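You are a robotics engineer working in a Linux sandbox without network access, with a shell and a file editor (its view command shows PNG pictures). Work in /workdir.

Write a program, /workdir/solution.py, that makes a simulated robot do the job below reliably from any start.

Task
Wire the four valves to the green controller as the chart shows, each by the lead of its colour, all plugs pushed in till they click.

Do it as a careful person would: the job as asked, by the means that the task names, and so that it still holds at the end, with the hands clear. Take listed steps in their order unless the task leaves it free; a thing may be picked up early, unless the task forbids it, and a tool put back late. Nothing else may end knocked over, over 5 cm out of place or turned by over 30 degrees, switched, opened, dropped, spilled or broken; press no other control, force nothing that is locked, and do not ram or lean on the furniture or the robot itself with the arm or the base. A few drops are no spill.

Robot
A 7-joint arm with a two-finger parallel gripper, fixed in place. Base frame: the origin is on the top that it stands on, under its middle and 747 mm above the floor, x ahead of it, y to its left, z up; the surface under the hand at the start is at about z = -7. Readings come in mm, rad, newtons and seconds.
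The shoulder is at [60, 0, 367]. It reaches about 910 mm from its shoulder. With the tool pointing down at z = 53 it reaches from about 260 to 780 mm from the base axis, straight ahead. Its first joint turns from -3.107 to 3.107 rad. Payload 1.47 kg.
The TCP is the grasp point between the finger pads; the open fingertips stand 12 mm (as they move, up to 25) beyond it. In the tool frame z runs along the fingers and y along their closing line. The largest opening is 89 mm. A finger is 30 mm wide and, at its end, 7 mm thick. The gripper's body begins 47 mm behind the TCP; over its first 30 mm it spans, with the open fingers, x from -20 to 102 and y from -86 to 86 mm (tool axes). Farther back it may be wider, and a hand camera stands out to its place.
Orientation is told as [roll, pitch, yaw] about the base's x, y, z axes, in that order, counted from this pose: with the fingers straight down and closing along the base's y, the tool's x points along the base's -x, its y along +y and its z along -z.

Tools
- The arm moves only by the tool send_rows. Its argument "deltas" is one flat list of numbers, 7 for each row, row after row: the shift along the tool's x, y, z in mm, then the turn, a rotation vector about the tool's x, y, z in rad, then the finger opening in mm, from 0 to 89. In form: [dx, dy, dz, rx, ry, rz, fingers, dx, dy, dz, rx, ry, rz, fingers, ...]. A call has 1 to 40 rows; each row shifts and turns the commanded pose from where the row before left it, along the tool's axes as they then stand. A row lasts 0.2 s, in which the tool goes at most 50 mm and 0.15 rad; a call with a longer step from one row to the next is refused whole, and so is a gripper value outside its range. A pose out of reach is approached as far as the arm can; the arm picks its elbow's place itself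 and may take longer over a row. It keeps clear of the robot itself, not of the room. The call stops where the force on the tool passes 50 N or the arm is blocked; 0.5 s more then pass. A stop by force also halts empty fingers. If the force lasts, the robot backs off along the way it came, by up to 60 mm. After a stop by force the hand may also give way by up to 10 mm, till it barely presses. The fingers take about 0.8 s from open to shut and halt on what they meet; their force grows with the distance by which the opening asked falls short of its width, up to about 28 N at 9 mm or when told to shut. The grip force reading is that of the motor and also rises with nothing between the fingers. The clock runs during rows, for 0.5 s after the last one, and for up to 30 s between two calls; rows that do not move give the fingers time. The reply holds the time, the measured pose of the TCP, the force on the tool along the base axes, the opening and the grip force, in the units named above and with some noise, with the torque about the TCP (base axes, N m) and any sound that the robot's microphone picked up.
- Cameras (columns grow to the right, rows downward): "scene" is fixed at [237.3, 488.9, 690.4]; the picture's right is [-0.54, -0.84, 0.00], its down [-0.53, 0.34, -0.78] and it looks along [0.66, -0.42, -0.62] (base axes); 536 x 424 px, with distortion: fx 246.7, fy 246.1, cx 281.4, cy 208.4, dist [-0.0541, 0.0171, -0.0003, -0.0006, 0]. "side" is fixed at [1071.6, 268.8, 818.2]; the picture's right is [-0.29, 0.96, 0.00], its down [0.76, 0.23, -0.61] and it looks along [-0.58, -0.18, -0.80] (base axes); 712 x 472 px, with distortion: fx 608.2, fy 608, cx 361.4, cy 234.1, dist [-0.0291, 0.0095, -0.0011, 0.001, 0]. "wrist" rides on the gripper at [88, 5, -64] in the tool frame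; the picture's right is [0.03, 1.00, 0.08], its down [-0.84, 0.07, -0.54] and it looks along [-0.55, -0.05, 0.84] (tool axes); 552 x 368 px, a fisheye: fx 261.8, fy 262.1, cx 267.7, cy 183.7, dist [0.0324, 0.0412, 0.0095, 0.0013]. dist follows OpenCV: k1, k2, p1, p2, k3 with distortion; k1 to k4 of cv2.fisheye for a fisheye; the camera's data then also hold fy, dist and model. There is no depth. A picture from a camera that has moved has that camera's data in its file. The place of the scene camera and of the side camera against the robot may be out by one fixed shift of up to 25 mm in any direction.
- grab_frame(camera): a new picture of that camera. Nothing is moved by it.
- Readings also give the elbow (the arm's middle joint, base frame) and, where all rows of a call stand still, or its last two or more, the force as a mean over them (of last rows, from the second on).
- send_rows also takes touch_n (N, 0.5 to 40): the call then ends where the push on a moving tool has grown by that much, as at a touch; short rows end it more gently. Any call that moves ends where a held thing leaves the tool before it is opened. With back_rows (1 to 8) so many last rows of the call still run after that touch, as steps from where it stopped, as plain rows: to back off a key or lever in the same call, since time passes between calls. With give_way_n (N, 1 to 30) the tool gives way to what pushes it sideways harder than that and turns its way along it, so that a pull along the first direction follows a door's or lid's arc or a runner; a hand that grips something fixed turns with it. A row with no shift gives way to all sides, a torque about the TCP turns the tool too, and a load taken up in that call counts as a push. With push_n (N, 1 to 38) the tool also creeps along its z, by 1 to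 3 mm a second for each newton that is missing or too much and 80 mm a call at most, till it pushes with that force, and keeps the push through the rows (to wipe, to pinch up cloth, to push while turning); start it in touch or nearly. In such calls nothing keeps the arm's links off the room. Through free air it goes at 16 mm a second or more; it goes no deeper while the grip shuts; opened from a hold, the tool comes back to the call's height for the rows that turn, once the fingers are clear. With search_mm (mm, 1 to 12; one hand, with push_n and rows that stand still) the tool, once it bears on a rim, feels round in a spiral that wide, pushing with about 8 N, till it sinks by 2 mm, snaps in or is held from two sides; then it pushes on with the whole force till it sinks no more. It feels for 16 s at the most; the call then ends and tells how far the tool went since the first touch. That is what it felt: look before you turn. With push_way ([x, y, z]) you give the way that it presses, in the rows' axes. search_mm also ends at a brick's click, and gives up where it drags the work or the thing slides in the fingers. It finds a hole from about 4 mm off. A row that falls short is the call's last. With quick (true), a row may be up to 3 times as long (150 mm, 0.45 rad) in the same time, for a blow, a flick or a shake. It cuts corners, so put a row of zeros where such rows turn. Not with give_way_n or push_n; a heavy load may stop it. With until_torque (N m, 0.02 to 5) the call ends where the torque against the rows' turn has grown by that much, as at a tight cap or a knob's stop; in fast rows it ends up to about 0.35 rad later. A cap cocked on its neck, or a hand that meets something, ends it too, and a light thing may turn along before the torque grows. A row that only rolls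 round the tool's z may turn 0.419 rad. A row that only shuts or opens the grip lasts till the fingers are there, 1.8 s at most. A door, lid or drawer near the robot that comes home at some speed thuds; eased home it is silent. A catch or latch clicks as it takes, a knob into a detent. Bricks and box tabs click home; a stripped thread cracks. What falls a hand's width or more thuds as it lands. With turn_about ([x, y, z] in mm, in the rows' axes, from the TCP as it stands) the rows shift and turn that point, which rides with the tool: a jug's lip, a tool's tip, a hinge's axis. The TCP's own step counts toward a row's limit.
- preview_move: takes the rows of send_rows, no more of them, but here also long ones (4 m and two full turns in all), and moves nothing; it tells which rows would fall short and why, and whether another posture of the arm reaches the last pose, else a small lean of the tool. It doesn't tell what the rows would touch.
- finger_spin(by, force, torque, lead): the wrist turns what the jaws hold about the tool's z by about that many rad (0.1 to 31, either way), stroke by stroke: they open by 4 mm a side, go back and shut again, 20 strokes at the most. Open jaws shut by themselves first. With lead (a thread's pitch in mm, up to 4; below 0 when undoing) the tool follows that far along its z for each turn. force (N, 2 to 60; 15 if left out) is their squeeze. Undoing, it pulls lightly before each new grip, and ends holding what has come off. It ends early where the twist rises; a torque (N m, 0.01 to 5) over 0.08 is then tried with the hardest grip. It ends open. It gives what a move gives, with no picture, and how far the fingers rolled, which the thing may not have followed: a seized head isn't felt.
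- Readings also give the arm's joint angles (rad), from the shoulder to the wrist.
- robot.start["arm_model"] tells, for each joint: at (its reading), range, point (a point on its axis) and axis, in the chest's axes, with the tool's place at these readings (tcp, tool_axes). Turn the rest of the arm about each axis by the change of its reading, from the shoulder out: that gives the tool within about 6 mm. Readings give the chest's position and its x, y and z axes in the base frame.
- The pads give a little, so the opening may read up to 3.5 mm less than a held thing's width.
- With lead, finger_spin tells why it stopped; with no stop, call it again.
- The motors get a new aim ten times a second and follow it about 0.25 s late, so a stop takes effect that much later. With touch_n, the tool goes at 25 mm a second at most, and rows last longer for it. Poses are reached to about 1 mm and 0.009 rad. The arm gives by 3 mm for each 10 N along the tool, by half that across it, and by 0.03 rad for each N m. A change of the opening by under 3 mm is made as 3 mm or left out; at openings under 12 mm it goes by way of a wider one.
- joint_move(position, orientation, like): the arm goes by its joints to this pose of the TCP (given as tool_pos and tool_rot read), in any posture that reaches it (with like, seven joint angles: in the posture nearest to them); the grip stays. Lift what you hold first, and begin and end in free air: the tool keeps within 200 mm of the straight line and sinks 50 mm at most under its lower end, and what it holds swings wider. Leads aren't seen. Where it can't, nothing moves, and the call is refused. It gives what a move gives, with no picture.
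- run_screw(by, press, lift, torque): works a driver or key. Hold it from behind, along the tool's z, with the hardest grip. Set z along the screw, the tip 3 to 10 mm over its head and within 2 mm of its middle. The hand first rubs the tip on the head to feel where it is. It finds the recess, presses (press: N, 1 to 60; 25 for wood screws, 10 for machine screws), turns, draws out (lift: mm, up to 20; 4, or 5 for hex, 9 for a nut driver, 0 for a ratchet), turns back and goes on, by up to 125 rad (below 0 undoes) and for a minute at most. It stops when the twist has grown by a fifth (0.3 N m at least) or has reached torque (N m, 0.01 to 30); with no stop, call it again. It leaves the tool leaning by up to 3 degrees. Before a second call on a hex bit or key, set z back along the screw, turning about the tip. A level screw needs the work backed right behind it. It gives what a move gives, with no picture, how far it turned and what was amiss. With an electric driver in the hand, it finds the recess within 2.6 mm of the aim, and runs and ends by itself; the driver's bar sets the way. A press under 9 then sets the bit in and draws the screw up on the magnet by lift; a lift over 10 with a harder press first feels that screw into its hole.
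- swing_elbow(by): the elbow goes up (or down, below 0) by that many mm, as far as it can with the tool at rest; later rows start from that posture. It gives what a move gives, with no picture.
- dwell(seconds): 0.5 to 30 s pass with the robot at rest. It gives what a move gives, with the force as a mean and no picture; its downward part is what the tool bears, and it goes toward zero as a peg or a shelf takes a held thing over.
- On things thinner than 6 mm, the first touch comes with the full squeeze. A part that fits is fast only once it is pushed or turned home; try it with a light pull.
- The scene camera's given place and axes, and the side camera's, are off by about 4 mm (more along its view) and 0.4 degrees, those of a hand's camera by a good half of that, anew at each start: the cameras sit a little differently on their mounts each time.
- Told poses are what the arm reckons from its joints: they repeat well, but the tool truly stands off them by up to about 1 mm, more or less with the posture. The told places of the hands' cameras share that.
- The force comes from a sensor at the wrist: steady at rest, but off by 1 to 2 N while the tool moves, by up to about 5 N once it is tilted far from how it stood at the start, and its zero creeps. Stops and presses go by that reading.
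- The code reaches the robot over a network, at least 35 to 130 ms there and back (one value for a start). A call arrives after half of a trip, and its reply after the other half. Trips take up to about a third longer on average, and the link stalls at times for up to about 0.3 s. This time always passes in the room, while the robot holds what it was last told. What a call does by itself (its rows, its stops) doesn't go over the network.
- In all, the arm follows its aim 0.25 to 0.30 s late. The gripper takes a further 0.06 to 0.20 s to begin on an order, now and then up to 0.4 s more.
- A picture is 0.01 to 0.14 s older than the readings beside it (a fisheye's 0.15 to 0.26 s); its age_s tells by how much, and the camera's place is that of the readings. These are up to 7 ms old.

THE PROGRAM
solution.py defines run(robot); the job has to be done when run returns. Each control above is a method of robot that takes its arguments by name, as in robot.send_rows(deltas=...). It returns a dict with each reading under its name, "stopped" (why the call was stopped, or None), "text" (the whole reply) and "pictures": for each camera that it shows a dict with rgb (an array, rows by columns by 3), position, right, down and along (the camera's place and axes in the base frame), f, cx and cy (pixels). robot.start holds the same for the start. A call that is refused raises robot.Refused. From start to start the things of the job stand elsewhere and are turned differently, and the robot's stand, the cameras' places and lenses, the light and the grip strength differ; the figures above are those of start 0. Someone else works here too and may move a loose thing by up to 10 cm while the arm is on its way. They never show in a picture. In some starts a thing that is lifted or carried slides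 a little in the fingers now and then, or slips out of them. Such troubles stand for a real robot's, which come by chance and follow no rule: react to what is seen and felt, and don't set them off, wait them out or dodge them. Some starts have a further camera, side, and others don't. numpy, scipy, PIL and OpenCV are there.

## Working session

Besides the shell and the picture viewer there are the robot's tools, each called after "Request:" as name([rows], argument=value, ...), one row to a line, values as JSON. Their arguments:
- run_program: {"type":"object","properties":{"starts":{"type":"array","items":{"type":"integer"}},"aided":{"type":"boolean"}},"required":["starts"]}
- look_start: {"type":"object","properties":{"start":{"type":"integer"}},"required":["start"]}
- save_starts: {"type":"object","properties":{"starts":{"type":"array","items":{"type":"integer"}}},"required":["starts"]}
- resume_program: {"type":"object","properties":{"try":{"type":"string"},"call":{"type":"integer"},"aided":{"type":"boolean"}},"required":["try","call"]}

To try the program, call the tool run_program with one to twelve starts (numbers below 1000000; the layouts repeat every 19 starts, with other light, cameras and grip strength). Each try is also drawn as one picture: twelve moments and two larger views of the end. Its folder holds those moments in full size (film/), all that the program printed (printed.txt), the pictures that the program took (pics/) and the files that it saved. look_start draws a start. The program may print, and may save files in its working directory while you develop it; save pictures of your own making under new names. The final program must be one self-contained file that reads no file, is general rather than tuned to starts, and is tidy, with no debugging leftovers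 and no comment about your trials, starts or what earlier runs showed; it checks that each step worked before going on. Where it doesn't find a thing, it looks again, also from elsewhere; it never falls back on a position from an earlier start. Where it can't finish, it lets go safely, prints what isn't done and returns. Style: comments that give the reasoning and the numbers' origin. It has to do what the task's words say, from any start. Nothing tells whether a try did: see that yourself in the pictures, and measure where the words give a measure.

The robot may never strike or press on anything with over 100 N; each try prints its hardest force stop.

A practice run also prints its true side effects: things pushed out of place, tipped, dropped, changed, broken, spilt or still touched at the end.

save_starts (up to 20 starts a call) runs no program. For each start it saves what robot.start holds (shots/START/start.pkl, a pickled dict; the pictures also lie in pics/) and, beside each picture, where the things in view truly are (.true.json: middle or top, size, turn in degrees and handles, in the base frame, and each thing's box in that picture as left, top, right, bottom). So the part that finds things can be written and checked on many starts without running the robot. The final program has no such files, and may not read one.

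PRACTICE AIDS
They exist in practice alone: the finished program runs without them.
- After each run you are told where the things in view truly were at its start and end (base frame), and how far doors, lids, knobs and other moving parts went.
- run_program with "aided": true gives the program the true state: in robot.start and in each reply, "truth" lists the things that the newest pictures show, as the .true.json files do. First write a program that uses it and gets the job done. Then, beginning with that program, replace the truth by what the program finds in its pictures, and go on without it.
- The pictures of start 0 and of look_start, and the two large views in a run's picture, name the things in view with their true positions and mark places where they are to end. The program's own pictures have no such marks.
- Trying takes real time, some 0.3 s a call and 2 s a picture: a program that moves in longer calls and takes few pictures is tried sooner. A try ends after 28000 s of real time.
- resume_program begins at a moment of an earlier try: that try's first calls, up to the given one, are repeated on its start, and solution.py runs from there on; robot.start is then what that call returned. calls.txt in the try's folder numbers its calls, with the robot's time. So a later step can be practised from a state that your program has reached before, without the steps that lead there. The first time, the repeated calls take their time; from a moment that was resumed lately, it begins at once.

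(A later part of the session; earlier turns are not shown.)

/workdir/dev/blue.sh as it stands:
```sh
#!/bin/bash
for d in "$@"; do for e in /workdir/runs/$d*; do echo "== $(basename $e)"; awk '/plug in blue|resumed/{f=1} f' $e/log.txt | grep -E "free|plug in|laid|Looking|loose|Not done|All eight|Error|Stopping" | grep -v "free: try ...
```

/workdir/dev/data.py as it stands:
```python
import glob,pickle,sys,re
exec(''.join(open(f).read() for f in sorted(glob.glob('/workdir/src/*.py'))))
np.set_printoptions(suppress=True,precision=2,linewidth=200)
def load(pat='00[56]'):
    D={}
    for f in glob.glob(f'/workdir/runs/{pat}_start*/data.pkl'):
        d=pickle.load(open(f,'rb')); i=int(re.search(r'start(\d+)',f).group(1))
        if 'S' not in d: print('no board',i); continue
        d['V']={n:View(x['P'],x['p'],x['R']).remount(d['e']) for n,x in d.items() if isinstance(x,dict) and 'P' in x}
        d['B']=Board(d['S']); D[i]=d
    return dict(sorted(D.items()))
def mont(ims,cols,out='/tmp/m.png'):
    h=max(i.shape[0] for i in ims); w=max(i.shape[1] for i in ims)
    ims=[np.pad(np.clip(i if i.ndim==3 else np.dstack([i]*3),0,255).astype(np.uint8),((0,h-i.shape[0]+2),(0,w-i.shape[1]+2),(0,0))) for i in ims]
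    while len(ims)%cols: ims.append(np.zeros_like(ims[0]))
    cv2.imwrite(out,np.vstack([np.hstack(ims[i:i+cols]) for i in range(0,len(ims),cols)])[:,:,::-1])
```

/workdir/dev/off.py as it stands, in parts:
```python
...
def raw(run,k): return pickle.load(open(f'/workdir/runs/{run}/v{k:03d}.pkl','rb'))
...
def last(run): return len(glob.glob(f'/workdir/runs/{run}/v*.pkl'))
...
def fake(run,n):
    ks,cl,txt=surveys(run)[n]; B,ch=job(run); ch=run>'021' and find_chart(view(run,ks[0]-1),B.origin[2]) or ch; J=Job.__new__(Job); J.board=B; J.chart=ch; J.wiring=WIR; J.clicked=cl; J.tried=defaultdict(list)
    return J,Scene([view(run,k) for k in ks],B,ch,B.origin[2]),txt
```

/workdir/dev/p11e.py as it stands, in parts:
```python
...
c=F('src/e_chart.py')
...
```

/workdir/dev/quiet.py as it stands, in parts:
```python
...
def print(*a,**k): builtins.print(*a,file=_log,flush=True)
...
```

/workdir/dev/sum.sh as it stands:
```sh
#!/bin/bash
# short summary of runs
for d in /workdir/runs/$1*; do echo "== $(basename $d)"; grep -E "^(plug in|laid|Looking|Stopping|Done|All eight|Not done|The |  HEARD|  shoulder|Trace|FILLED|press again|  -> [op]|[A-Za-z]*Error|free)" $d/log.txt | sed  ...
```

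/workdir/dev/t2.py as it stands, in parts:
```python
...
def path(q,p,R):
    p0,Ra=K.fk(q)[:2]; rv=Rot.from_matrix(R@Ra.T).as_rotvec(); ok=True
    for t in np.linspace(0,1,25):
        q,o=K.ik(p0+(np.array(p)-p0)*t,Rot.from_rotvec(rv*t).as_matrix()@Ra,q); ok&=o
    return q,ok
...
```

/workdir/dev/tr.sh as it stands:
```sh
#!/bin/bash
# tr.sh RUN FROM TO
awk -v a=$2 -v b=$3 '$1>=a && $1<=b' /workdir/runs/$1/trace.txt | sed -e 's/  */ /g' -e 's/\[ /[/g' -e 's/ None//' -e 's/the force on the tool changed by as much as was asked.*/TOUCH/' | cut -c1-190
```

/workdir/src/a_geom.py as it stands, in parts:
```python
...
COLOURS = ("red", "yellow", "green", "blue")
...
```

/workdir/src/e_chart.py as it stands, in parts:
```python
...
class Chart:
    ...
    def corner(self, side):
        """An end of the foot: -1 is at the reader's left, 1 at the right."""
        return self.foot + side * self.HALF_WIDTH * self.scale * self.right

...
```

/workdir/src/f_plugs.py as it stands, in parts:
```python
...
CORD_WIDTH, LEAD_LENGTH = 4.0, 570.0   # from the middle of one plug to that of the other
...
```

Request:
run_program(starts=[23,42,61,80,99,118], aided=true)

```text
start 23: the program ran to its end; ended at 1669 s after 922 calls; force stops 0; side effects: none; picture: runs/047_start23/film.png
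truly, at the start (base frame, mm): red lead middle [577.0, -72.0, -5.0]; red plug middle [852.0, -107.0, 0.0], turned -93.0 degrees; red plug middle [302.0, -46.0, 0.0], turned 14.0 degrees; blue lead middle [601.0, -129.0, -3.0]; blue plug middle [872.0, -146.0, 0.0], turned -83.0 degrees; blue plug middle [330.0, -87.0, 0.0], turned 98.0 degrees; yellow lead middle [482.0, -28.0, -5.0]; yellow plug middle [754.0, -32.0, 0.0], turned -75.0 degrees; yellow plug middle [215.0, 38.0, 0.0], turned -110.0 degrees; green lead middle [400.0, -16.0, -3.0]; green plug middle [624.0, -115.0, 0.0], turned 131.0 degrees; green plug middle [173.0, 23.0, 1.0], turned 133.0 degrees; wiring chart middle [461.0, -275.0, 126.0], turned -171.0 degrees
truly, at the end (base frame, mm): red lead middle [438.0, 43.0, 82.0]; red plug middle [556.0, 124.0, 63.0], turned -93.0 degrees; red plug middle [343.0, 129.0, 89.0], turned 125.0 degrees; blue lead middle [579.0, 52.0, 75.0]; blue plug middle [520.0, 125.0, 63.0], turned -39.0 degrees; blue plug middle [751.0, 109.0, 90.0], turned 108.0 degrees; yellow lead middle [378.0, 48.0, 83.0]; yellow plug middle [484.0, 127.0, 63.0], turned -94.0 degrees; yellow plug middle [253.0, 134.0, 89.0], turned 159.0 degrees; green lead middle [496.0, 66.0, 95.0]; green plug middle [661.0, 113.0, 89.0], turned -112.0 degrees; green plug middle [448.0, 129.0, 63.0], turned 67.0 degrees; wiring chart middle [468.0, -281.0, 126.0], turned -162.0 degrees

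start 42: the program ran to its end; ended at 1460 s after 809 calls; force stops 0; side effects: none; picture: runs/047_start42/film.png
truly, at the start (base frame, mm): red lead middle [577.0, -72.0, -5.0]; red plug middle [852.0, -107.0, 0.0], turned -93.0 degrees; red plug middle [302.0, -46.0, 0.0], turned 14.0 degrees; blue lead middle [601.0, -129.0, -3.0]; blue plug middle [872.0, -146.0, 0.0], turned -83.0 degrees; blue plug middle [330.0, -87.0, 0.0], turned 98.0 degrees; yellow lead middle [482.0, -28.0, -5.0]; yellow plug middle [754.0, -32.0, 0.0], turned -75.0 degrees; yellow plug middle [215.0, 38.0, 0.0], turned -110.0 degrees; green lead middle [400.0, -16.0, -3.0]; green plug middle [624.0, -115.0, 0.0], turned 131.0 degrees; green plug middle [173.0, 23.0, 1.0], turned 133.0 degrees; wiring chart middle [461.0, -275.0, 126.0], turned -171.0 degrees
truly, at the end (base frame, mm): red lead middle [450.0, 50.0, 69.0]; red plug middle [556.0, 123.0, 63.0], turned -93.0 degrees; red plug middle [343.0, 129.0, 89.0], turned 9.0 degrees; blue lead middle [578.0, 54.0, 72.0]; blue plug middle [520.0, 125.0, 63.0], turned -46.0 degrees; blue plug middle [751.0, 109.0, 90.0], turned 108.0 degrees; yellow lead middle [382.0, 50.0, 81.0]; yellow plug middle [484.0, 127.0, 63.0], turned -93.0 degrees; yellow plug middle [254.0, 134.0, 89.0], turned 154.0 degrees; green lead middle [495.0, 67.0, 95.0]; green plug middle [661.0, 113.0, 89.0], turned -55.0 degrees; green plug middle [449.0, 129.0, 63.0], turned 109.0 degrees; wiring chart middle [471.0, -280.0, 126.0], turned -161.0 degrees

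start 61: the program ran to its end; ended at 1463 s after 838 calls; force stops 0; side effects: none; picture: runs/047_start61/film.png
truly, at the start (base frame, mm): red lead middle [577.0, -72.0, -5.0]; red plug middle [852.0, -107.0, 0.0], turned -93.0 degrees; red plug middle [302.0, -46.0, 0.0], turned 14.0 degrees; blue lead middle [601.0, -129.0, -3.0]; blue plug middle [872.0, -146.0, 0.0], turned -83.0 degrees; blue plug middle [330.0, -87.0, 0.0], turned 98.0 degrees; yellow lead middle [482.0, -28.0, -5.0]; yellow plug middle [754.0, -32.0, 0.0], turned -75.0 degrees; yellow plug middle [215.0, 38.0, 0.0], turned -110.0 degrees; green lead middle [400.0, -16.0, -3.0]; green plug middle [624.0, -115.0, 0.0], turned 131.0 degrees; green plug middle [173.0, 23.0, 1.0], turned 133.0 degrees
truly, at the end (base frame, mm): red lead middle [452.0, 39.0, 91.0]; red plug middle [556.0, 123.0, 63.0], turned -94.0 degrees; red plug middle [343.0, 129.0, 89.0], turned 134.0 degrees; blue lead middle [589.0, 45.0, 70.0]; blue plug middle [520.0, 125.0, 63.0], turned -31.0 degrees; blue plug middle [751.0, 109.0, 90.0], turned 107.0 degrees; yellow lead middle [386.0, 48.0, 90.0]; yellow plug middle [484.0, 127.0, 63.0], turned -93.0 degrees; yellow plug middle [254.0, 134.0, 89.0], turned 157.0 degrees; green lead middle [510.0, 52.0, 94.0]; green plug middle [661.0, 113.0, 89.0], turned -86.0 degrees; green plug middle [449.0, 129.0, 63.0], turned 110.0 degrees; wiring chart middle [470.0, -287.0, 126.0], turned -162.0 degrees

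start 80: the program ran to its end; ended at 1745 s after 987 calls; force stops 0; side effects: none; picture: runs/047_start80/film.png
truly, at the start (base frame, mm): red lead middle [577.0, -72.0, -5.0]; red plug middle [852.0, -107.0, 0.0], turned -93.0 degrees; red plug middle [302.0, -46.0, 0.0], turned 14.0 degrees; blue lead middle [601.0, -129.0, -3.0]; blue plug middle [872.0, -146.0, 0.0], turned -83.0 degrees; blue plug middle [330.0, -87.0, 0.0], turned 98.0 degrees; yellow lead middle [482.0, -28.0, -5.0]; yellow plug middle [754.0, -32.0, 0.0], turned -75.0 degrees; yellow plug middle [215.0, 38.0, 0.0], turned -110.0 degrees; green lead middle [400.0, -16.0, -3.0]; green plug middle [624.0, -115.0, 0.0], turned 131.0 degrees; green plug middle [173.0, 23.0, 1.0], turned 133.0 degrees; wiring chart middle [461.0, -275.0, 126.0], turned -171.0 degrees
truly, at the end (base frame, mm): red lead middle [428.0, 52.0, 72.0]; red plug middle [556.0, 123.0, 63.0], turned -93.0 degrees; red plug middle [343.0, 129.0, 89.0], turned -10.0 degrees; blue lead middle [587.0, 49.0, 66.0]; blue plug middle [520.0, 125.0, 63.0], turned -25.0 degrees; blue plug middle [751.0, 109.0, 89.0], turned 109.0 degrees; yellow lead middle [385.0, 53.0, 80.0]; yellow plug middle [484.0, 127.0, 63.0], turned -93.0 degrees; yellow plug middle [253.0, 134.0, 89.0], turned 159.0 degrees; green lead middle [526.0, 56.0, 86.0]; green plug middle [661.0, 113.0, 89.0], turned -50.0 degrees; green plug middle [448.0, 129.0, 63.0], turned 67.0 degrees; wiring chart middle [469.0, -283.0, 126.0], turned -166.0 degrees

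start 99: the program ran to its end; ended at 2119 s after 1119 calls; force stops 0; side effects: none; picture: runs/047_start99/film.png
truly, at the start (base frame, mm): red lead middle [577.0, -72.0, -5.0]; red plug middle [852.0, -107.0, 0.0], turned -93.0 degrees; red plug middle [302.0, -46.0, 0.0], turned 14.0 degrees; blue lead middle [601.0, -129.0, -3.0]; blue plug middle [872.0, -146.0, 0.0], turned -83.0 degrees; blue plug middle [330.0, -87.0, 0.0], turned 98.0 degrees; yellow lead middle [482.0, -28.0, -5.0]; yellow plug middle [754.0, -32.0, 0.0], turned -75.0 degrees; yellow plug middle [215.0, 38.0, 0.0], turned -110.0 degrees; green lead middle [400.0, -16.0, -3.0]; green plug middle [624.0, -115.0, 0.0], turned 131.0 degrees; green plug middle [173.0, 23.0, 1.0], turned 133.0 degrees
truly, at the end (base frame, mm): red lead middle [427.0, 74.0, 85.0]; red plug middle [556.0, 124.0, 63.0], turned -97.0 degrees; red plug middle [343.0, 129.0, 89.0], turned 26.0 degrees; blue lead middle [636.0, 33.0, 56.0]; blue plug middle [751.0, 109.0, 89.0], turned -53.0 degrees; blue plug middle [520.0, 125.0, 63.0], turned 90.0 degrees; yellow lead middle [372.0, 48.0, 78.0]; yellow plug middle [484.0, 127.0, 63.0], turned -93.0 degrees; yellow plug middle [253.0, 134.0, 89.0], turned 156.0 degrees; green lead middle [526.0, 56.0, 95.0]; green plug middle [661.0, 113.0, 89.0], turned 13.0 degrees; green plug middle [449.0, 129.0, 63.0], turned -126.0 degrees

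start 118: the program ran to its end; ended at 1407 s after 800 calls; force stops 0; side effects: none; picture: runs/047_start118/film.png
truly, at the start (base frame, mm): red lead middle [577.0, -72.0, -5.0]; red plug middle [852.0, -107.0, 0.0], turned -93.0 degrees; red plug middle [302.0, -46.0, 0.0], turned 14.0 degrees; blue lead middle [601.0, -129.0, -3.0]; blue plug middle [872.0, -146.0, 0.0], turned -83.0 degrees; blue plug middle [330.0, -87.0, 0.0], turned 98.0 degrees; yellow lead middle [482.0, -28.0, -5.0]; yellow plug middle [754.0, -32.0, 0.0], turned -75.0 degrees; yellow plug middle [215.0, 38.0, 0.0], turned -110.0 degrees; green lead middle [400.0, -16.0, -3.0]; green plug middle [624.0, -115.0, 0.0], turned 131.0 degrees; green plug middle [173.0, 23.0, 1.0], turned 133.0 degrees
truly, at the end (base frame, mm): red lead middle [453.0, 49.0, 73.0]; red plug middle [556.0, 123.0, 63.0], turned -93.0 degrees; red plug middle [343.0, 130.0, 89.0], turned 154.0 degrees; blue lead middle [579.0, 54.0, 72.0]; blue plug middle [520.0, 126.0, 63.0], turned -25.0 degrees; blue plug middle [751.0, 109.0, 90.0], turned 109.0 degrees; yellow lead middle [385.0, 54.0, 76.0]; yellow plug middle [484.0, 127.0, 63.0], turned -93.0 degrees; yellow plug middle [254.0, 134.0, 89.0], turned 158.0 degrees; green lead middle [504.0, 63.0, 86.0]; green plug middle [661.0, 113.0, 89.0], turned 152.0 degrees; green plug middle [448.0, 129.0, 63.0], turned 80.0 degrees; wiring chart middle [469.0, -285.0, 126.0], turned -168.0 degrees
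```

```bash
cd /workdir && N=22 dev/blue.sh 047
```

```text
== 047_start118
plug in blue 7 [335. -85. 0.] [341. -85. -7.] [186. 57.] 27 -1
chart [33. 83. 0.] 107
chart [-110. -118. 0.] 103
push [685. -17. 28.] [ 580. -151.] 30.0 True call 649 591,-139,8,34 589,-141,11,34 588,-142,14,34 587,-144,16,34 584,-147,18,34 575,-165,11,34 574,-165,11,34 571,-168,11,34
 loose {'b': [(789, -167, 0, -6)]}
laid out [742. -85. 0.]
 loose {'b': [(741, -90, 0, -5)]}
plug in blue 4 [741. -90. 0.] [735. -90. -7.] [-5. 57.] 27 1
chart [80. 25. 0.] 102
push [ 150. -357. 163.] [ 244. -336.] 0.0 True call 800 246,-334,2,0
All eight plugs have clicked and are seen in their sockets.
== 047_start23
plug in blue 7 [334. -86. 0.] [340. -85. -7.] [185. 57.] 27 -1
chart [35. 89. 0.] 107
chart [ -98. -122. 0.] 108
push [687. -13. 28.] [ 576. -155.] 30.0 True call 780 592,-137,12,31 590,-140,14,31 589,-142,16,31 587,-144,18,31 580,-151,14,39 571,-165,7,36 569,-166,5,36 566,-171,3,36
 loose {'b': [(778, -176, 0, -6)]}
laid out [742. -87. 0.]
 loose {'b': [(741, -92, 0, -8)]}
plug in blue 4 [741. -92. 0.] [729. -90. -7.] [-8. 43.] 27 1
chart [56. 24. 0.] 107
push [ 180. -377. 163.] [ 250. -354.] 0.0 True call 922 251,-352,1,0
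All eight plugs have clicked and are seen in their sockets.
== 047_start42
plug in blue 7 [333. -85. 1.] [341. -84. -6.] [187. 57.] 27 -1
chart [32. 83. 0.] 106
chart [ -95. -118. 0.] 109
push [688. -19. 29.] [ 574. -154.] 30.0 True call 667 592,-135,10,31 590,-136,12,31 588,-139,15,31 581,-144,11,38 580,-147,14,38 572,-160,6,37 569,-163,4,36 565,-166,3,36
 loose {'b': [(775, -171, 1, -7)]}
laid out [743. -65. 1.]
 loose {'b': [(742, -68, 1, -4)]}
plug in blue 4 [742. -68. 1.] [736. -67. -7.] [-4. 57.] 27 1
chart [57. 25. 0.] 108
push [ 186. -380. 164.] [ 254. -356.] 0.0 True call 809 257,-354,2,0
All eight plugs have clicked and are seen in their sockets.
== 047_start61
plug in blue 7 [334. -86. 0.] [345. -85. -7.] [186. 43.] 27 -1
chart [31. 87. 0.] 108
chart [ -91. -108. 0.] 107
push [683. -11. 28.] [ 579. -153.] 30.0 False call 638 594,-129,9,33 594,-130,11,33 592,-133,14,33 590,-135,16,33 588,-138,17,33 587,-140,19,33 586,-142,22,33 584,-145,23,33
push [ 593. -120. 28.] [ 579. -153.] 30.0 True call 661 590,-129,1,30 587,-138,1,30 583,-146,3,30 580,-155,3,30
 loose {'b': [(790, -172, 0, -10)]}
laid out [743. -66. 0.]
 loose {'b': [(741, -74, 0, -4)]}
plug in blue 4 [741. -74. 0.] [732. -73. -7.] [-4. 50.] 27 1
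chart [ 2. -18. 0.] 108
push [ 179. -361. 164.] [ 245. -341.] 0.0 True call 803 246,-341,1,0
chart [52. 22. 0.] 108
push [ 185. -383. 164.] [ 251. -361.] 0.0 True call 838 254,-360,1,0
All eight plugs have clicked and are seen in their sockets.
== 047_start80
plug in blue 7 [334. -86. -0.] [340. -85. -7.] [187. 57.] 27 -1
caught True call 720
chart [35. 86. 0.] 107
chart [-104. -120. 0.] 105
push [687. -15. 27.] [ 578. -153.] 30.0 True call 839 595,-136,7,30 592,-140,9,31 590,-142,11,31 585,-146,12,39 584,-147,13,36 578,-160,8,34 576,-161,10,34 574,-164,11,34
 loose {'b': [(782, -170, 0, -4)]}
laid out [742. -86. -0.]
 loose {'b': [(741, -91, 0, -7)]}
plug in blue 4 [741. -91. 0.] [733. -90. -7.] [-7. 50.] 27 1
chart [68. 24. 0.] 104
push [ 165. -365. 162.] [ 247. -343.] 0.0 True call 987 248,-341,2,0
All eight plugs have clicked and are seen in their sockets.
== 047_start99
plug in blue 4 [373. -77. 0.] [378. -74. -7.] [207. 57.] 27 -1
chart [-76. 50. 0.] 117
 loose {'r': [(568, 12, 3, 86)], 'g': [(688, -98, 0, -37), (238, -86, 0, 157)], 'b': [(758, -153, 0, -19)]}
laid out [515. 1. 0.]
chart [-184. -91. 0.] 111
push [560. -14. 28.] [ 309. -193.] 30.0 True call 648 396,-130,10,31 391,-134,9,37 389,-134,14,37 383,-140,6,37 380,-143,7,37 375,-146,6,37 372,-148,6,37 368,-152,6,36
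 loose {'r': [(419, -119, 0, 9)], 'g': [(627, -87, 0, 10), (177, -72, 0, 147)], 'b': [(592, -173, 0, 3)]}
laid out [ 741. -106. 0.]
 loose {'r': [(561, -117, 0, 26)], 'g': [(680, -80, 0, 23), (182, -81, 0, -180)], 'b': [(743, -99, 0, 23)]}
plug in blue 7 [743. -99. 0.] [ 738. -101. -7.] [23. 57.] 27 1
 loose {'r': [(571, -115, 0, 3)], 'g': [(685, -51, 0, -40), (204, -90, 0, -152)], 'b': []}
laid out [623. -60. 0.]
 loose {'r': [(618, -42, 0, 43)], 'g': [(685, -52, 0, -37), (204, -90, 0, -153)], 'b': []}
laid out [ 741. -106. 0.]
 loose {'r': [(737, -103, 0, 20)], 'g': [(690, -52, 1, -34), (204, -91, 0, -152)], 'b': []}
plug in red 1 [ 737. -103. 0.] [ 732. -105. -7.] [20. 57.] 27 1
 loose {'g': [(689, -51, 0, -26), (218, -77, 0, -123)], 'b': []}
laid out [304. -44. 0.]
 loose {'g': [(703, -26, 2, -9), (344, -107, 2, -78)], 'b': []}
plug in green 2 [ 344. -107. 2.] [342. -96. -4.] [-78. 35.] 27 1
 loose {'g': [(698, 1, 3, -1)], 'b': []}
laid out [527. -36. 0.]
```

```bash
cd /workdir && dev/sum.sh 047 | sed 's/free: //g' | cut -c1-900; grep -E "free: (push|chart)|Not done|Stopping" runs/047_start99/log.txt | cut -c1-150; dev/tr.sh 047_start118 545 643 | sed 's/ q.*//' | awk 'NR<8 || NR%8==0'; cd dev; python3 - <<'EOF'
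from off import *
for r in ('047_start23','047_start118'):
  p=None
  for k in range(1,last(r)+1):
    d=raw(r,k); z=[(t['centre'],t['tilt']) for t in d['truth'] if t['name']=='blue plug' and abs(t['centre'][0]-751)<3 and t['centre'][1]>100]
    if z and z!=p: print(r,k,d['call'],z); p=z
EOF
```

```text
== 047_start118
+y3|lay|+y0|+r5|lay|+r1|+g2|lay|+g6|+b7|chart [33. 83. 0.] 107|chart [-110. -118. 0.] 103|push [685. -17. 28.] [ 580. -151.] 30.0 True call 649 591,-139,|lay|+b4|F|chart [80. 25. 0.] 102|push [ 150. -357. 163.] [ 244. -336.] 0.0 True call 800 246,-33|Done|
== 047_start23
+y3|lay|+y0|part way|caught True call 180|shoulder|+r5|lay*3|+r1|lay|+g2|lay|+g6|+b7|chart [35. 89. 0.] 107|chart [ -98. -122. 0.] 108|push [687. -13. 28.] [ 576. -155.] 30.0 True call 780 592,-137,|lay|+b4|F|chart [56. 24. 0.] 107|push [ 180. -377. 163.] [ 250. -354.] 0.0 True call 922 251,-35|Done|
== 047_start42
+y3|lay|+y0|+r5|lay|+r1|+g6|lay|+g2|+b7|chart [32. 83. 0.] 106|chart [ -95. -118. 0.] 109|push [688. -19. 29.] [ 574. -154.] 30.0 True call 667 592,-135,|lay|+b4|F|chart [57. 25. 0.] 108|push [ 186. -380. 164.] [ 254. -356.] 0.0 True call 809 257,-35|Done|
== 047_start61
+y3|lay|+y0|lay|+g2|lay|+g6|+r5|+r1|+b7|chart [31. 87. 0.] 108|chart [ -91. -108. 0.] 107|push [683. -11. 28.] [ 579. -153.] 30.0 False call 638 594,-129|push [ 593. -120. 28.] [ 579. -153.] 30.0 True call 661 590,-1|lay|+b4|F|chart [ 2. -18. 0.] 108|push [ 179. -361. 164.] [ 245. -341.] 0.0 True call 803 246,-34|chart [52. 22. 0.] 108|push [ 185. -383. 164.] [ 251. -361.] 0.0 True call 838 254,-36|Done|
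== 047_start80
+y3|lay|+y0|+r5|lay|+r1|+g6|lay*2|!no lead can be taken as it lies.*2|lay*2|+g2|+b7|part way|caught True call 720|shoulder|chart [35. 86. 0.] 107|chart [-104. -120. 0.] 105|push [687. -15. 27.] [ 578. -153.] 30.0 True call 839 595,-136,|lay|+b4|F|chart [68. 24. 0.] 104|push [ 165. -365. 162.] [ 247. -343.] 0.0 True call 987 248,-34|Done|
== 047_start99
+y3|lay|+y0|part way|caught True call 194|shoulder|lay|+r5|lay*4|+b4|chart [-76. 50. 0.] 117|lay|chart [-184. -91. 0.] 111|push [560. -14. 28.] [ 309. -193.] 30.0 True call 648 396,-130,|lay|+b7|lay*2|+r1|lay|+g2|lay*2|+g6|F|Stopping: the arm was blocked;|Done|Not done: the chart stands 242 mm from its place.|
free: chart [-76.  50.   0.] 117
free: chart [-184.  -91.    0.] 111
free: push [560. -14.  28.] [ 309. -193.] 30.0 True call 648 396,-130,10,31 391,-134,9,37 389,-134,14,37 383,-140,6,37 380,-143,7,37 375,-146,6,37 372
Stopping: the hand did not get through (stopped in row 1: the arm was blocked; the commanded pose is now the measured one).
Not done: the chart stands 242 mm from its place.
545 992.3 [740.2 125.9 117. ] [122. -33.] F [-3.64 0.37 7.71] w 14.8
546 993.5 [740.1 126. 116.7] [122. -34.] F [-3.4 -0.45 8.34] w 14.8
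547 994.6 [740.2 126.1 115.9] [122. -34.] F [-4.13 -0.78 9.91] w 14.8
548 995.8 [740.1 126. 115.6] [122. -34.] F [-3.21 -0.42 10.39] w 14.8
549 997.0 [740.1 126. 113.3] [122. -34.] F [-2.74 -0.36 10.05] w 14.8
550 998.2 [740.1 125.9 111.6] [122. -34.] F [-2.85 -0.38 10.23] w 14.8
551 999.4 [740.1 125.9 111.5] [122. -34.] F [-4.41 -0.69 12.55] w 14.8
552 1000.6 [739.8 125.7 111.6] [122. -34.] F [1.15 0.55 5.88] w 14.8
560 1016.5 [524.3 -25.1 243.1] [87. -50.] F [-1.04 -0.48 0.31] w 88.8
569 1036.0 [675.3 -30.4 28.2] [62. 0.] F [0.27 -1.16 0.62] w 30.4
577 1045.6 [660.8 -49.4 27.8] [62. 0.] F [0.26 -1.06 0.97] w 30.4
585 1055.2 [646.3 -68.5 28.2] [62. 0.] F [0.1 -1.08 1.32] w 30.4
593 1064.7 [631.1 -87.3 27.7] [62. 0.] F [0.22 -0.68 1.51] w 30.4
601 1074.3 [616.7 -106.7 28.1] [62. 0.] F [0.8 -0.55 1.24] w 30.4
609 1083.8 [602.3 -125.4 27.8] [62. 0.] F [1.59 1.17 2.17] w 30.8
617 1093.9 [592.6 -137. 28.6] [62. 0.] F [3.4 4.2 4.16] w 34.4
625 1103.5 [588.3 -142.2 29.6] [62. 1.] F [7.32 9.06 6.03] w 34.4
633 1113.1 [584.1 -147.4 29. ] [62. 1.] F [10.27 13.85 8.63] w 34.4
641 1122.7 [571. -168.4 28. ] [62. 0.] F [2.34 2.06 10.74] w 33.6
047_start23 101 656 [([750.0, 109.0, 114.0], 1)]
047_start23 102 688 [([751.0, 109.0, 89.0], 1)]
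047_start23 103 780 [([751.0, 109.0, 90.0], 1)]
047_start23 116 851 [([751.0, 109.0, 90.0], 0)]
047_start118 83 536 [([751.0, 109.0, 114.0], 0)]
047_start118 84 561 [([751.0, 109.0, 89.0], 1)]
047_start118 85 649 [([751.0, 109.0, 90.0], 3)]
047_start118 91 684 [([751.0, 109.0, 90.0], 2)]
047_start118 98 720 [([751.0, 109.0, 90.0], 1)]
```

```bash
cd /workdir && grep -E "loose|plug in|laid|free: chart|Looking" runs/047_start99/log.txt | sed 's/  */ /g' | cut -c1-200 | head -24; cat dev/caught.py; tail -22 runs/047_start99/trace.txt | sed 's/  */ /g' | cut -c1-170
```

```text
 loose {'r': [(306, -46, 1, 177), (848, -106, 0, -6)], 'y': [(219, 37, 1, 154), (750, -33, 0, 14)], 'g': [(621, -112, 0, -53), (177, 23, 0, -175)], 'b': [(335, -86, 0, -173), (869, -147, 0, 7)]}
plug in yellow 3 [750. -33. 0.] [744. -35. -7.] [14. 57.] 27 1
 loose {'r': [(307, -46, 0, 177), (848, -106, 0, -6)], 'y': [(233, 23, 0, 158)], 'g': [(640, -135, 0, -31), (161, 26, 1, -174)], 'b': [(335, -86, 0, -173), (869, -147, 1, 9)]}
laid out [262. -82. 0.]
 loose {'r': [(307, -46, 0, 179), (848, -106, 0, -6)], 'y': [(263, -82, 0, 174)], 'g': [(640, -135, 0, -33), (161, 26, 0, -173)], 'b': [(869, -147, 0, 8)]}
plug in yellow 0 [263. -82. 0.] [269. -82. -7.] [174. 57.] 27 -1
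 loose {'r': [(307, -46, 0, 178), (849, -106, 0, -5)], 'y': [], 'g': [(641, -135, 0, -32), (161, 26, 0, -174)], 'b': [(335, -86, 0, -173), (869, -146, 0, 9)]}
laid out [262. -82. 0.]
 loose {'r': [(307, -46, 0, 177), (848, -106, 0, -6)], 'y': [], 'g': [(668, -127, 0, -38), (257, -83, 0, 142)], 'b': [(335, -86, 0, -173), (868, -147, 0, 6)]}
plug in red 5 [ 848. -106. 0.] [ 843. -106. -7.] [-6. 57.] 27 1
 loose {'r': [(274, -45, 0, 176)], 'y': [], 'g': [(671, -128, 0, -36), (257, -83, 0, 142)], 'b': [(335, -86, 0, -173), (870, -147, 0, 8)]}
laid out [263. -62. 0.]
 loose {'r': [(262, -59, 0, -180)], 'y': [], 'g': [(671, -128, 0, -35), (256, -83, 0, 140)], 'b': [(335, -86, 0, -173), (869, -147, 0, 8)]}
laid out [343. -66. 0.]
 loose {'r': [(342, -63, 2, 171)], 'y': [], 'g': [(671, -128, 0, -35), (256, -83, 1, 142)], 'b': [(335, -86, 0, -171), (869, -147, 0, 9)]}
laid out [383. -68. 0.]
 loose {'r': [(374, -54, 1, 159)], 'y': [], 'g': [(679, -127, 0, -41), (256, -83, 0, 142)], 'b': [(375, -77, 0, -154), (854, -152, 0, 7)]}
laid out [703. -64. 0.]
 loose {'r': [(611, -23, 3, 57)], 'y': [], 'g': [(684, -127, 0, -35), (256, -83, 0, 142)], 'b': [(373, -77, 0, -153), (854, -151, 0, 7)]}
plug in blue 4 [373. -77. 0.] [378. -74. -7.] [207. 57.] 27 -1
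free: chart [-76. 50. 0.] 117
 loose {'r': [(568, 12, 3, 86)], 'y': [], 'g': [(688, -98, 0, -37), (238, -86, 0, 157)], 'b': [(758, -153, 0, -19)]}
laid out [515. 1. 0.]
free: chart [-184. -91. 0.] 111
from off import *
import multiprocessing as mp,os
def f(a):
    try:
        J,sc,txt=fake(*a)
    except Exception as e: return a,None
    return a,{c[0]:sc.caught_side(c) for c in COLOURS if sc.caught_side(c) and not set(WIR[c])<=J.clicked}
if __name__=='__main__':
    runs=[os.path.basename(r) for r in sorted(glob.glob('/workdir/runs/0*')) if '021'<=os.path.basename(r)<'031' and os.path.basename(r)[:3] not in('022','023','024','027','028')]
    runs=[r for r in runs if int(r.split('start')[1])%19 in (4,9)]
    jobs=[(r,n) for r in runs for n in range(min(len(surveys(r)),14))]
    res=dict(mp.Pool(os.cpu_count()).map(f,jobs))
    for r in runs: print(r,int(r.split('start')[1])%19,' '.join('?' if res[a] is None else ''.join(res[a]) or '.' for a in jobs if a[0]==r))
1093 2081.3 [662.4 164.9 159.9] [ 87. -33.] F [ 0.94 -0.29 0.32] w 20.3 q [ 0.69 1.01 -0.42 1.12 -0.16 1.33 -1.06] None 
1094 2083.6 [658.3 163.8 240.8] [87. -0.] F [ 0.19 -0.11 -0.63] w 20.3 q [ 0.46 0.6 -0.25 1.48 0.15 1.09 -1.34] None 
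1095 2085.7 [499.2 66.2 242.7] [87. 0.] F [ 0.09 -0.33 -0.75] w 20.3 q [ 0.45 0.03 -0.3 2.27 0.02 0.85 -1.39] None 
1096 2088.0 [294.3 156.8 203.3] [107. -30.] F [0.27 0.1 0.45] w 20.3 q [ 0.81 -0.19 0.09 2.65 -0.48 1.05 -0.66] None 
1097 2089.1 [294.5 156.8 203.3] [107. -30.] F [ 0.73 -0.16 0.48] w 20.3 q [ 0.81 -0.19 0.09 2.65 -0.48 1.04 -0.66] None 
1099 2090.7 [363.8 153.7 203.1] [107. -30.] F [ 1.08 -0.17 0.59] w 20.3 q [ 0.72 -0.05 0.02 2.52 -0.57 1. -0.74] None 
1100 2091.9 [363.6 153.7 203.1] [107. -30.] F [ 0.58 -0.14 0.66] w 20.3 q [ 0.72 -0.05 0.02 2.52 -0.57 1. -0.74] None 
1102 2093.7 [484. 147.4 202.7] [107. -30.] F [ 1.24 -0.34 0.44] w 20.3 q [ 0.61 0.22 -0.06 2.19 -0.61 0.97 -0.91] None 
1103 2094.8 [483.8 147.5 202.8] [107. -30.] F [ 0.68 -0.38 0.45] w 20.3 q [ 0.61 0.22 -0.06 2.19 -0.61 0.97 -0.91] None 
1105 2096.7 [613.2 140.2 202.9] [107. -30.] F [ 1.03 -0.23 0.58] w 20.3 q [ 0.5 0.53 -0.09 1.73 -0.56 1.03 -1.11] None 
1106 2097.8 [613.1 140.1 203.2] [107. -30.] F [ 0.64 -0.24 0.59] w 20.3 q [ 0.5 0.53 -0.09 1.73 -0.56 1.03 -1.11] None 
1108 2100.1 [497.3 26.9 272.2] [87. 1.] F [-0.04 -0.35 -0.66] w 20.3 q [ 0.19 -0.04 -0.13 2.25 0. 0.93 -1.47] None 
1109 2101.7 [574.6 -28.3 243.2] [87. 0.] F [ 0.68 -0.31 -1.03] w 88.4 q [ 0.11 0.24 -0.17 1.99 0.05 0.91 -1.61] None 
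1110 2103.1 [574.7 -27.6 243.4] [87. -0.] F [ 0.2 -0.3 -0.9] w 88.4 q [-0.26 0.25 0.22 1.99 -0.07 0.91 -1.52] None 
1111 2105.6 [525.2 -24.7 243.2] [ 87. -50.] F [ 1.29 -0.54 1.22] w 88.4 q [ 0.14 0.33 0.18 2.02 -0.87 1.34 -0.75] None 
1112 2106.7 [525.2 -24.8 243.3] [ 87. -50.] F [ 1.46 -0.32 1.15] w 88.4 q [ 0.14 0.33 0.18 2.02 -0.87 1.34 -0.75] None 
1114 2109.4 [574.9 -27.7 383.5] [87. -0.] F [ 0.45 0.03 -0.69] w 0.0 q [-0.17 0.12 0.12 1.74 -0.02 1.28 -1.56] None 
1115 2111.4 [ 278.3 -378.3 372.9] [35. 18.] F [-0.2 0. -0.6] w 0.0 q [-0.76 -0.03 -0.44 1.95 0.29 1.38 -1.87] the arm was blocked; the commanded pose is now the measured 
1116 2112.8 [ 271.2 -377.7 368. ] [34. 19.] F [ 0.1 0.2 -0.9] w 0.0 q [-0.76 -0.05 -0.45 1.97 0.29 1.37 -1.88] stopped in row 1: the arm was blocked; the commanded pose i
1117 2113.9 [ 270. -377.3 370. ] [34. 19.] F [-0.1 0.1 -0.7] w 0.0 q [-0.76 -0.05 -0.45 1.97 0.29 1.37 -1.87] stopped in row 1: the arm was blocked; the commanded pose is
1118 2116.3 [574.5 -27.7 383.8] [87. -0.] F [ 0.2 -0.1 -0.8] w 0.0 q [-0.15 0.13 0.1 1.73 -0.02 1.29 -1.57] None 
1119 2118.7 [574.6 -27.7 383.9] [87. -0.] F [ 0.24 -0.12 -0.83] w 16.0 q [-0.15 0.13 0.1 1.73 -0.02 1.29 -1.57] None 
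```

```bash
cd /workdir/dev && cat data.py | head -20; cat > caught.py <<'EOF'
from off import *
import multiprocessing as mp,os
def counts(sc,colour,side):
    chart, cord = sc.chart, sc.cords[colour]
    off = cord[cord[:, 2] < sc.table + 5 * CORD_WIDTH] - chart.corner(side)
    out, ahead = side * off @ chart.right, off @ chart.front
    return [int(p.sum()) for p in ((np.abs(out + 22) < 28) & (np.abs(ahead) < 15),(np.abs(out - 25) < 25) & (np.abs(ahead + 40) < 28),(np.abs(out + 10) < 5) & (np.abs(ahead) < 20))]
def f(a):
    try:
        J,sc,txt=fake(*a)
    except Exception as e: return a,None
    return a,[(c[0],s,*n) for c in COLOURS for s in (-1,1) for n in [counts(sc,c,s)] if n[0]>3 or n[1]>3]
if __name__=='__main__':
    runs=[os.path.basename(r) for r in sorted(glob.glob('/workdir/runs/0*')) if os.path.basename(r)[:3] in('021','025','026','029','030','041')]
    jobs=[(r,n) for r in runs for n in range(2)]
    res=dict(mp.Pool(os.cpu_count()).map(f,jobs))
    for r in runs:
        if any(res[a] for a in jobs if a[0]==r) or int(r.split('start')[1])%19==4: print(r,int(r.split('start')[1])%19,*(res[a] for a in jobs if a[0]==r))
    print(sorted({int(r.split('start')[1])%19 for r in runs}), sum(v is None for v in res.values()))
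EOF
timeout 550 python3 caught.py
```

```text
import glob,pickle,sys,re
exec(''.join(open(f).read() for f in sorted(glob.glob('/workdir/src/*.py'))))
np.set_printoptions(suppress=True,precision=2,linewidth=200)
def load(pat='00[56]'):
    D={}
    for f in glob.glob(f'/workdir/runs/{pat}_start*/data.pkl'):
        d=pickle.load(open(f,'rb')); i=int(re.search(r'start(\d+)',f).group(1))
        if 'S' not in d: print('no board',i); continue
        d['V']={n:View(x['P'],x['p'],x['R']).remount(d['e']) for n,x in d.items() if isinstance(x,dict) and 'P' in x}
        d['B']=Board(d['S']); D[i]=d
    return dict(sorted(D.items()))
def mont(ims,cols,out='/tmp/m.png'):
    h=max(i.shape[0] for i in ims); w=max(i.shape[1] for i in ims)
    ims=[np.pad(np.clip(i if i.ndim==3 else np.dstack([i]*3),0,255).astype(np.uint8),((0,h-i.shape[0]+2),(0,w-i.shape[1]+2),(0,0))) for i in ims]
    while len(ims)%cols: ims.append(np.zeros_like(ims[0]))
    cv2.imwrite(out,np.vstack([np.hstack(ims[i:i+cols]) for i in range(0,len(ims),cols)])[:,:,::-1])
021_start42 4 [('b', -1, 59, 82, 0)] [('g', -1, 34, 0, 19), ('b', -1, 52, 73, 0)]
025_start43 5 [] [('g', 1, 26, 0, 1)]
025_start47 9 [('b', 1, 96, 56, 20)] [('b', 1, 97, 56, 22)]
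025_start61 4 [('b', -1, 80, 79, 0)] [('g', -1, 31, 0, 19), ('b', -1, 75, 65, 0)]
025_start80 4 [('b', -1, 53, 86, 0)] [('g', -1, 28, 0, 19), ('b', -1, 59, 106, 0)]
026_start118 4 [('b', -1, 54, 57, 0)] [('g', -1, 34, 0, 23), ('b', -1, 54, 66, 0)]
026_start99 4 [('b', -1, 62, 63, 0)] [('g', -1, 38, 0, 26), ('b', -1, 62, 60, 0)]
029_start137 4 [('b', -1, 53, 62, 0)] [('g', -1, 28, 0, 20), ('b', -1, 53, 47, 0)]
029_start156 4 [('b', -1, 62, 91, 0)] [('g', -1, 35, 0, 23), ('b', -1, 71, 67, 0)]
030_start175 4 [('b', -1, 57, 83, 0)] [('g', -1, 30, 0, 19), ('b', -1, 71, 70, 0)]
030_start194 4 [('b', -1, 70, 70, 0)] [('g', -1, 34, 0, 21), ('b', -1, 75, 115, 0)]
030_start66 9 [('b', 1, 116, 58, 30)] [('b', 1, 121, 57, 33)]
041_start23 4 [('b', -1, 69, 66, 0)] [('g', -1, 32, 0, 22), ('b', -1, 73, 57, 0)]
041_start4 4 [('b', -1, 63, 72, 0)] [('g', -1, 34, 0, 21), ('b', -1, 59, 76, 0)]
041_start42 4 [('b', -1, 61, 74, 0)] [('g', -1, 30, 0, 12), ('b', -1, 60, 84, 0)]
041_start61 4 [('b', -1, 72, 74, 0)] [('g', -1, 33, 0, 24), ('b', -1, 71, 59, 0)]
[3, 4, 5, 6, 8, 9, 11, 12, 13, 14] 0
```

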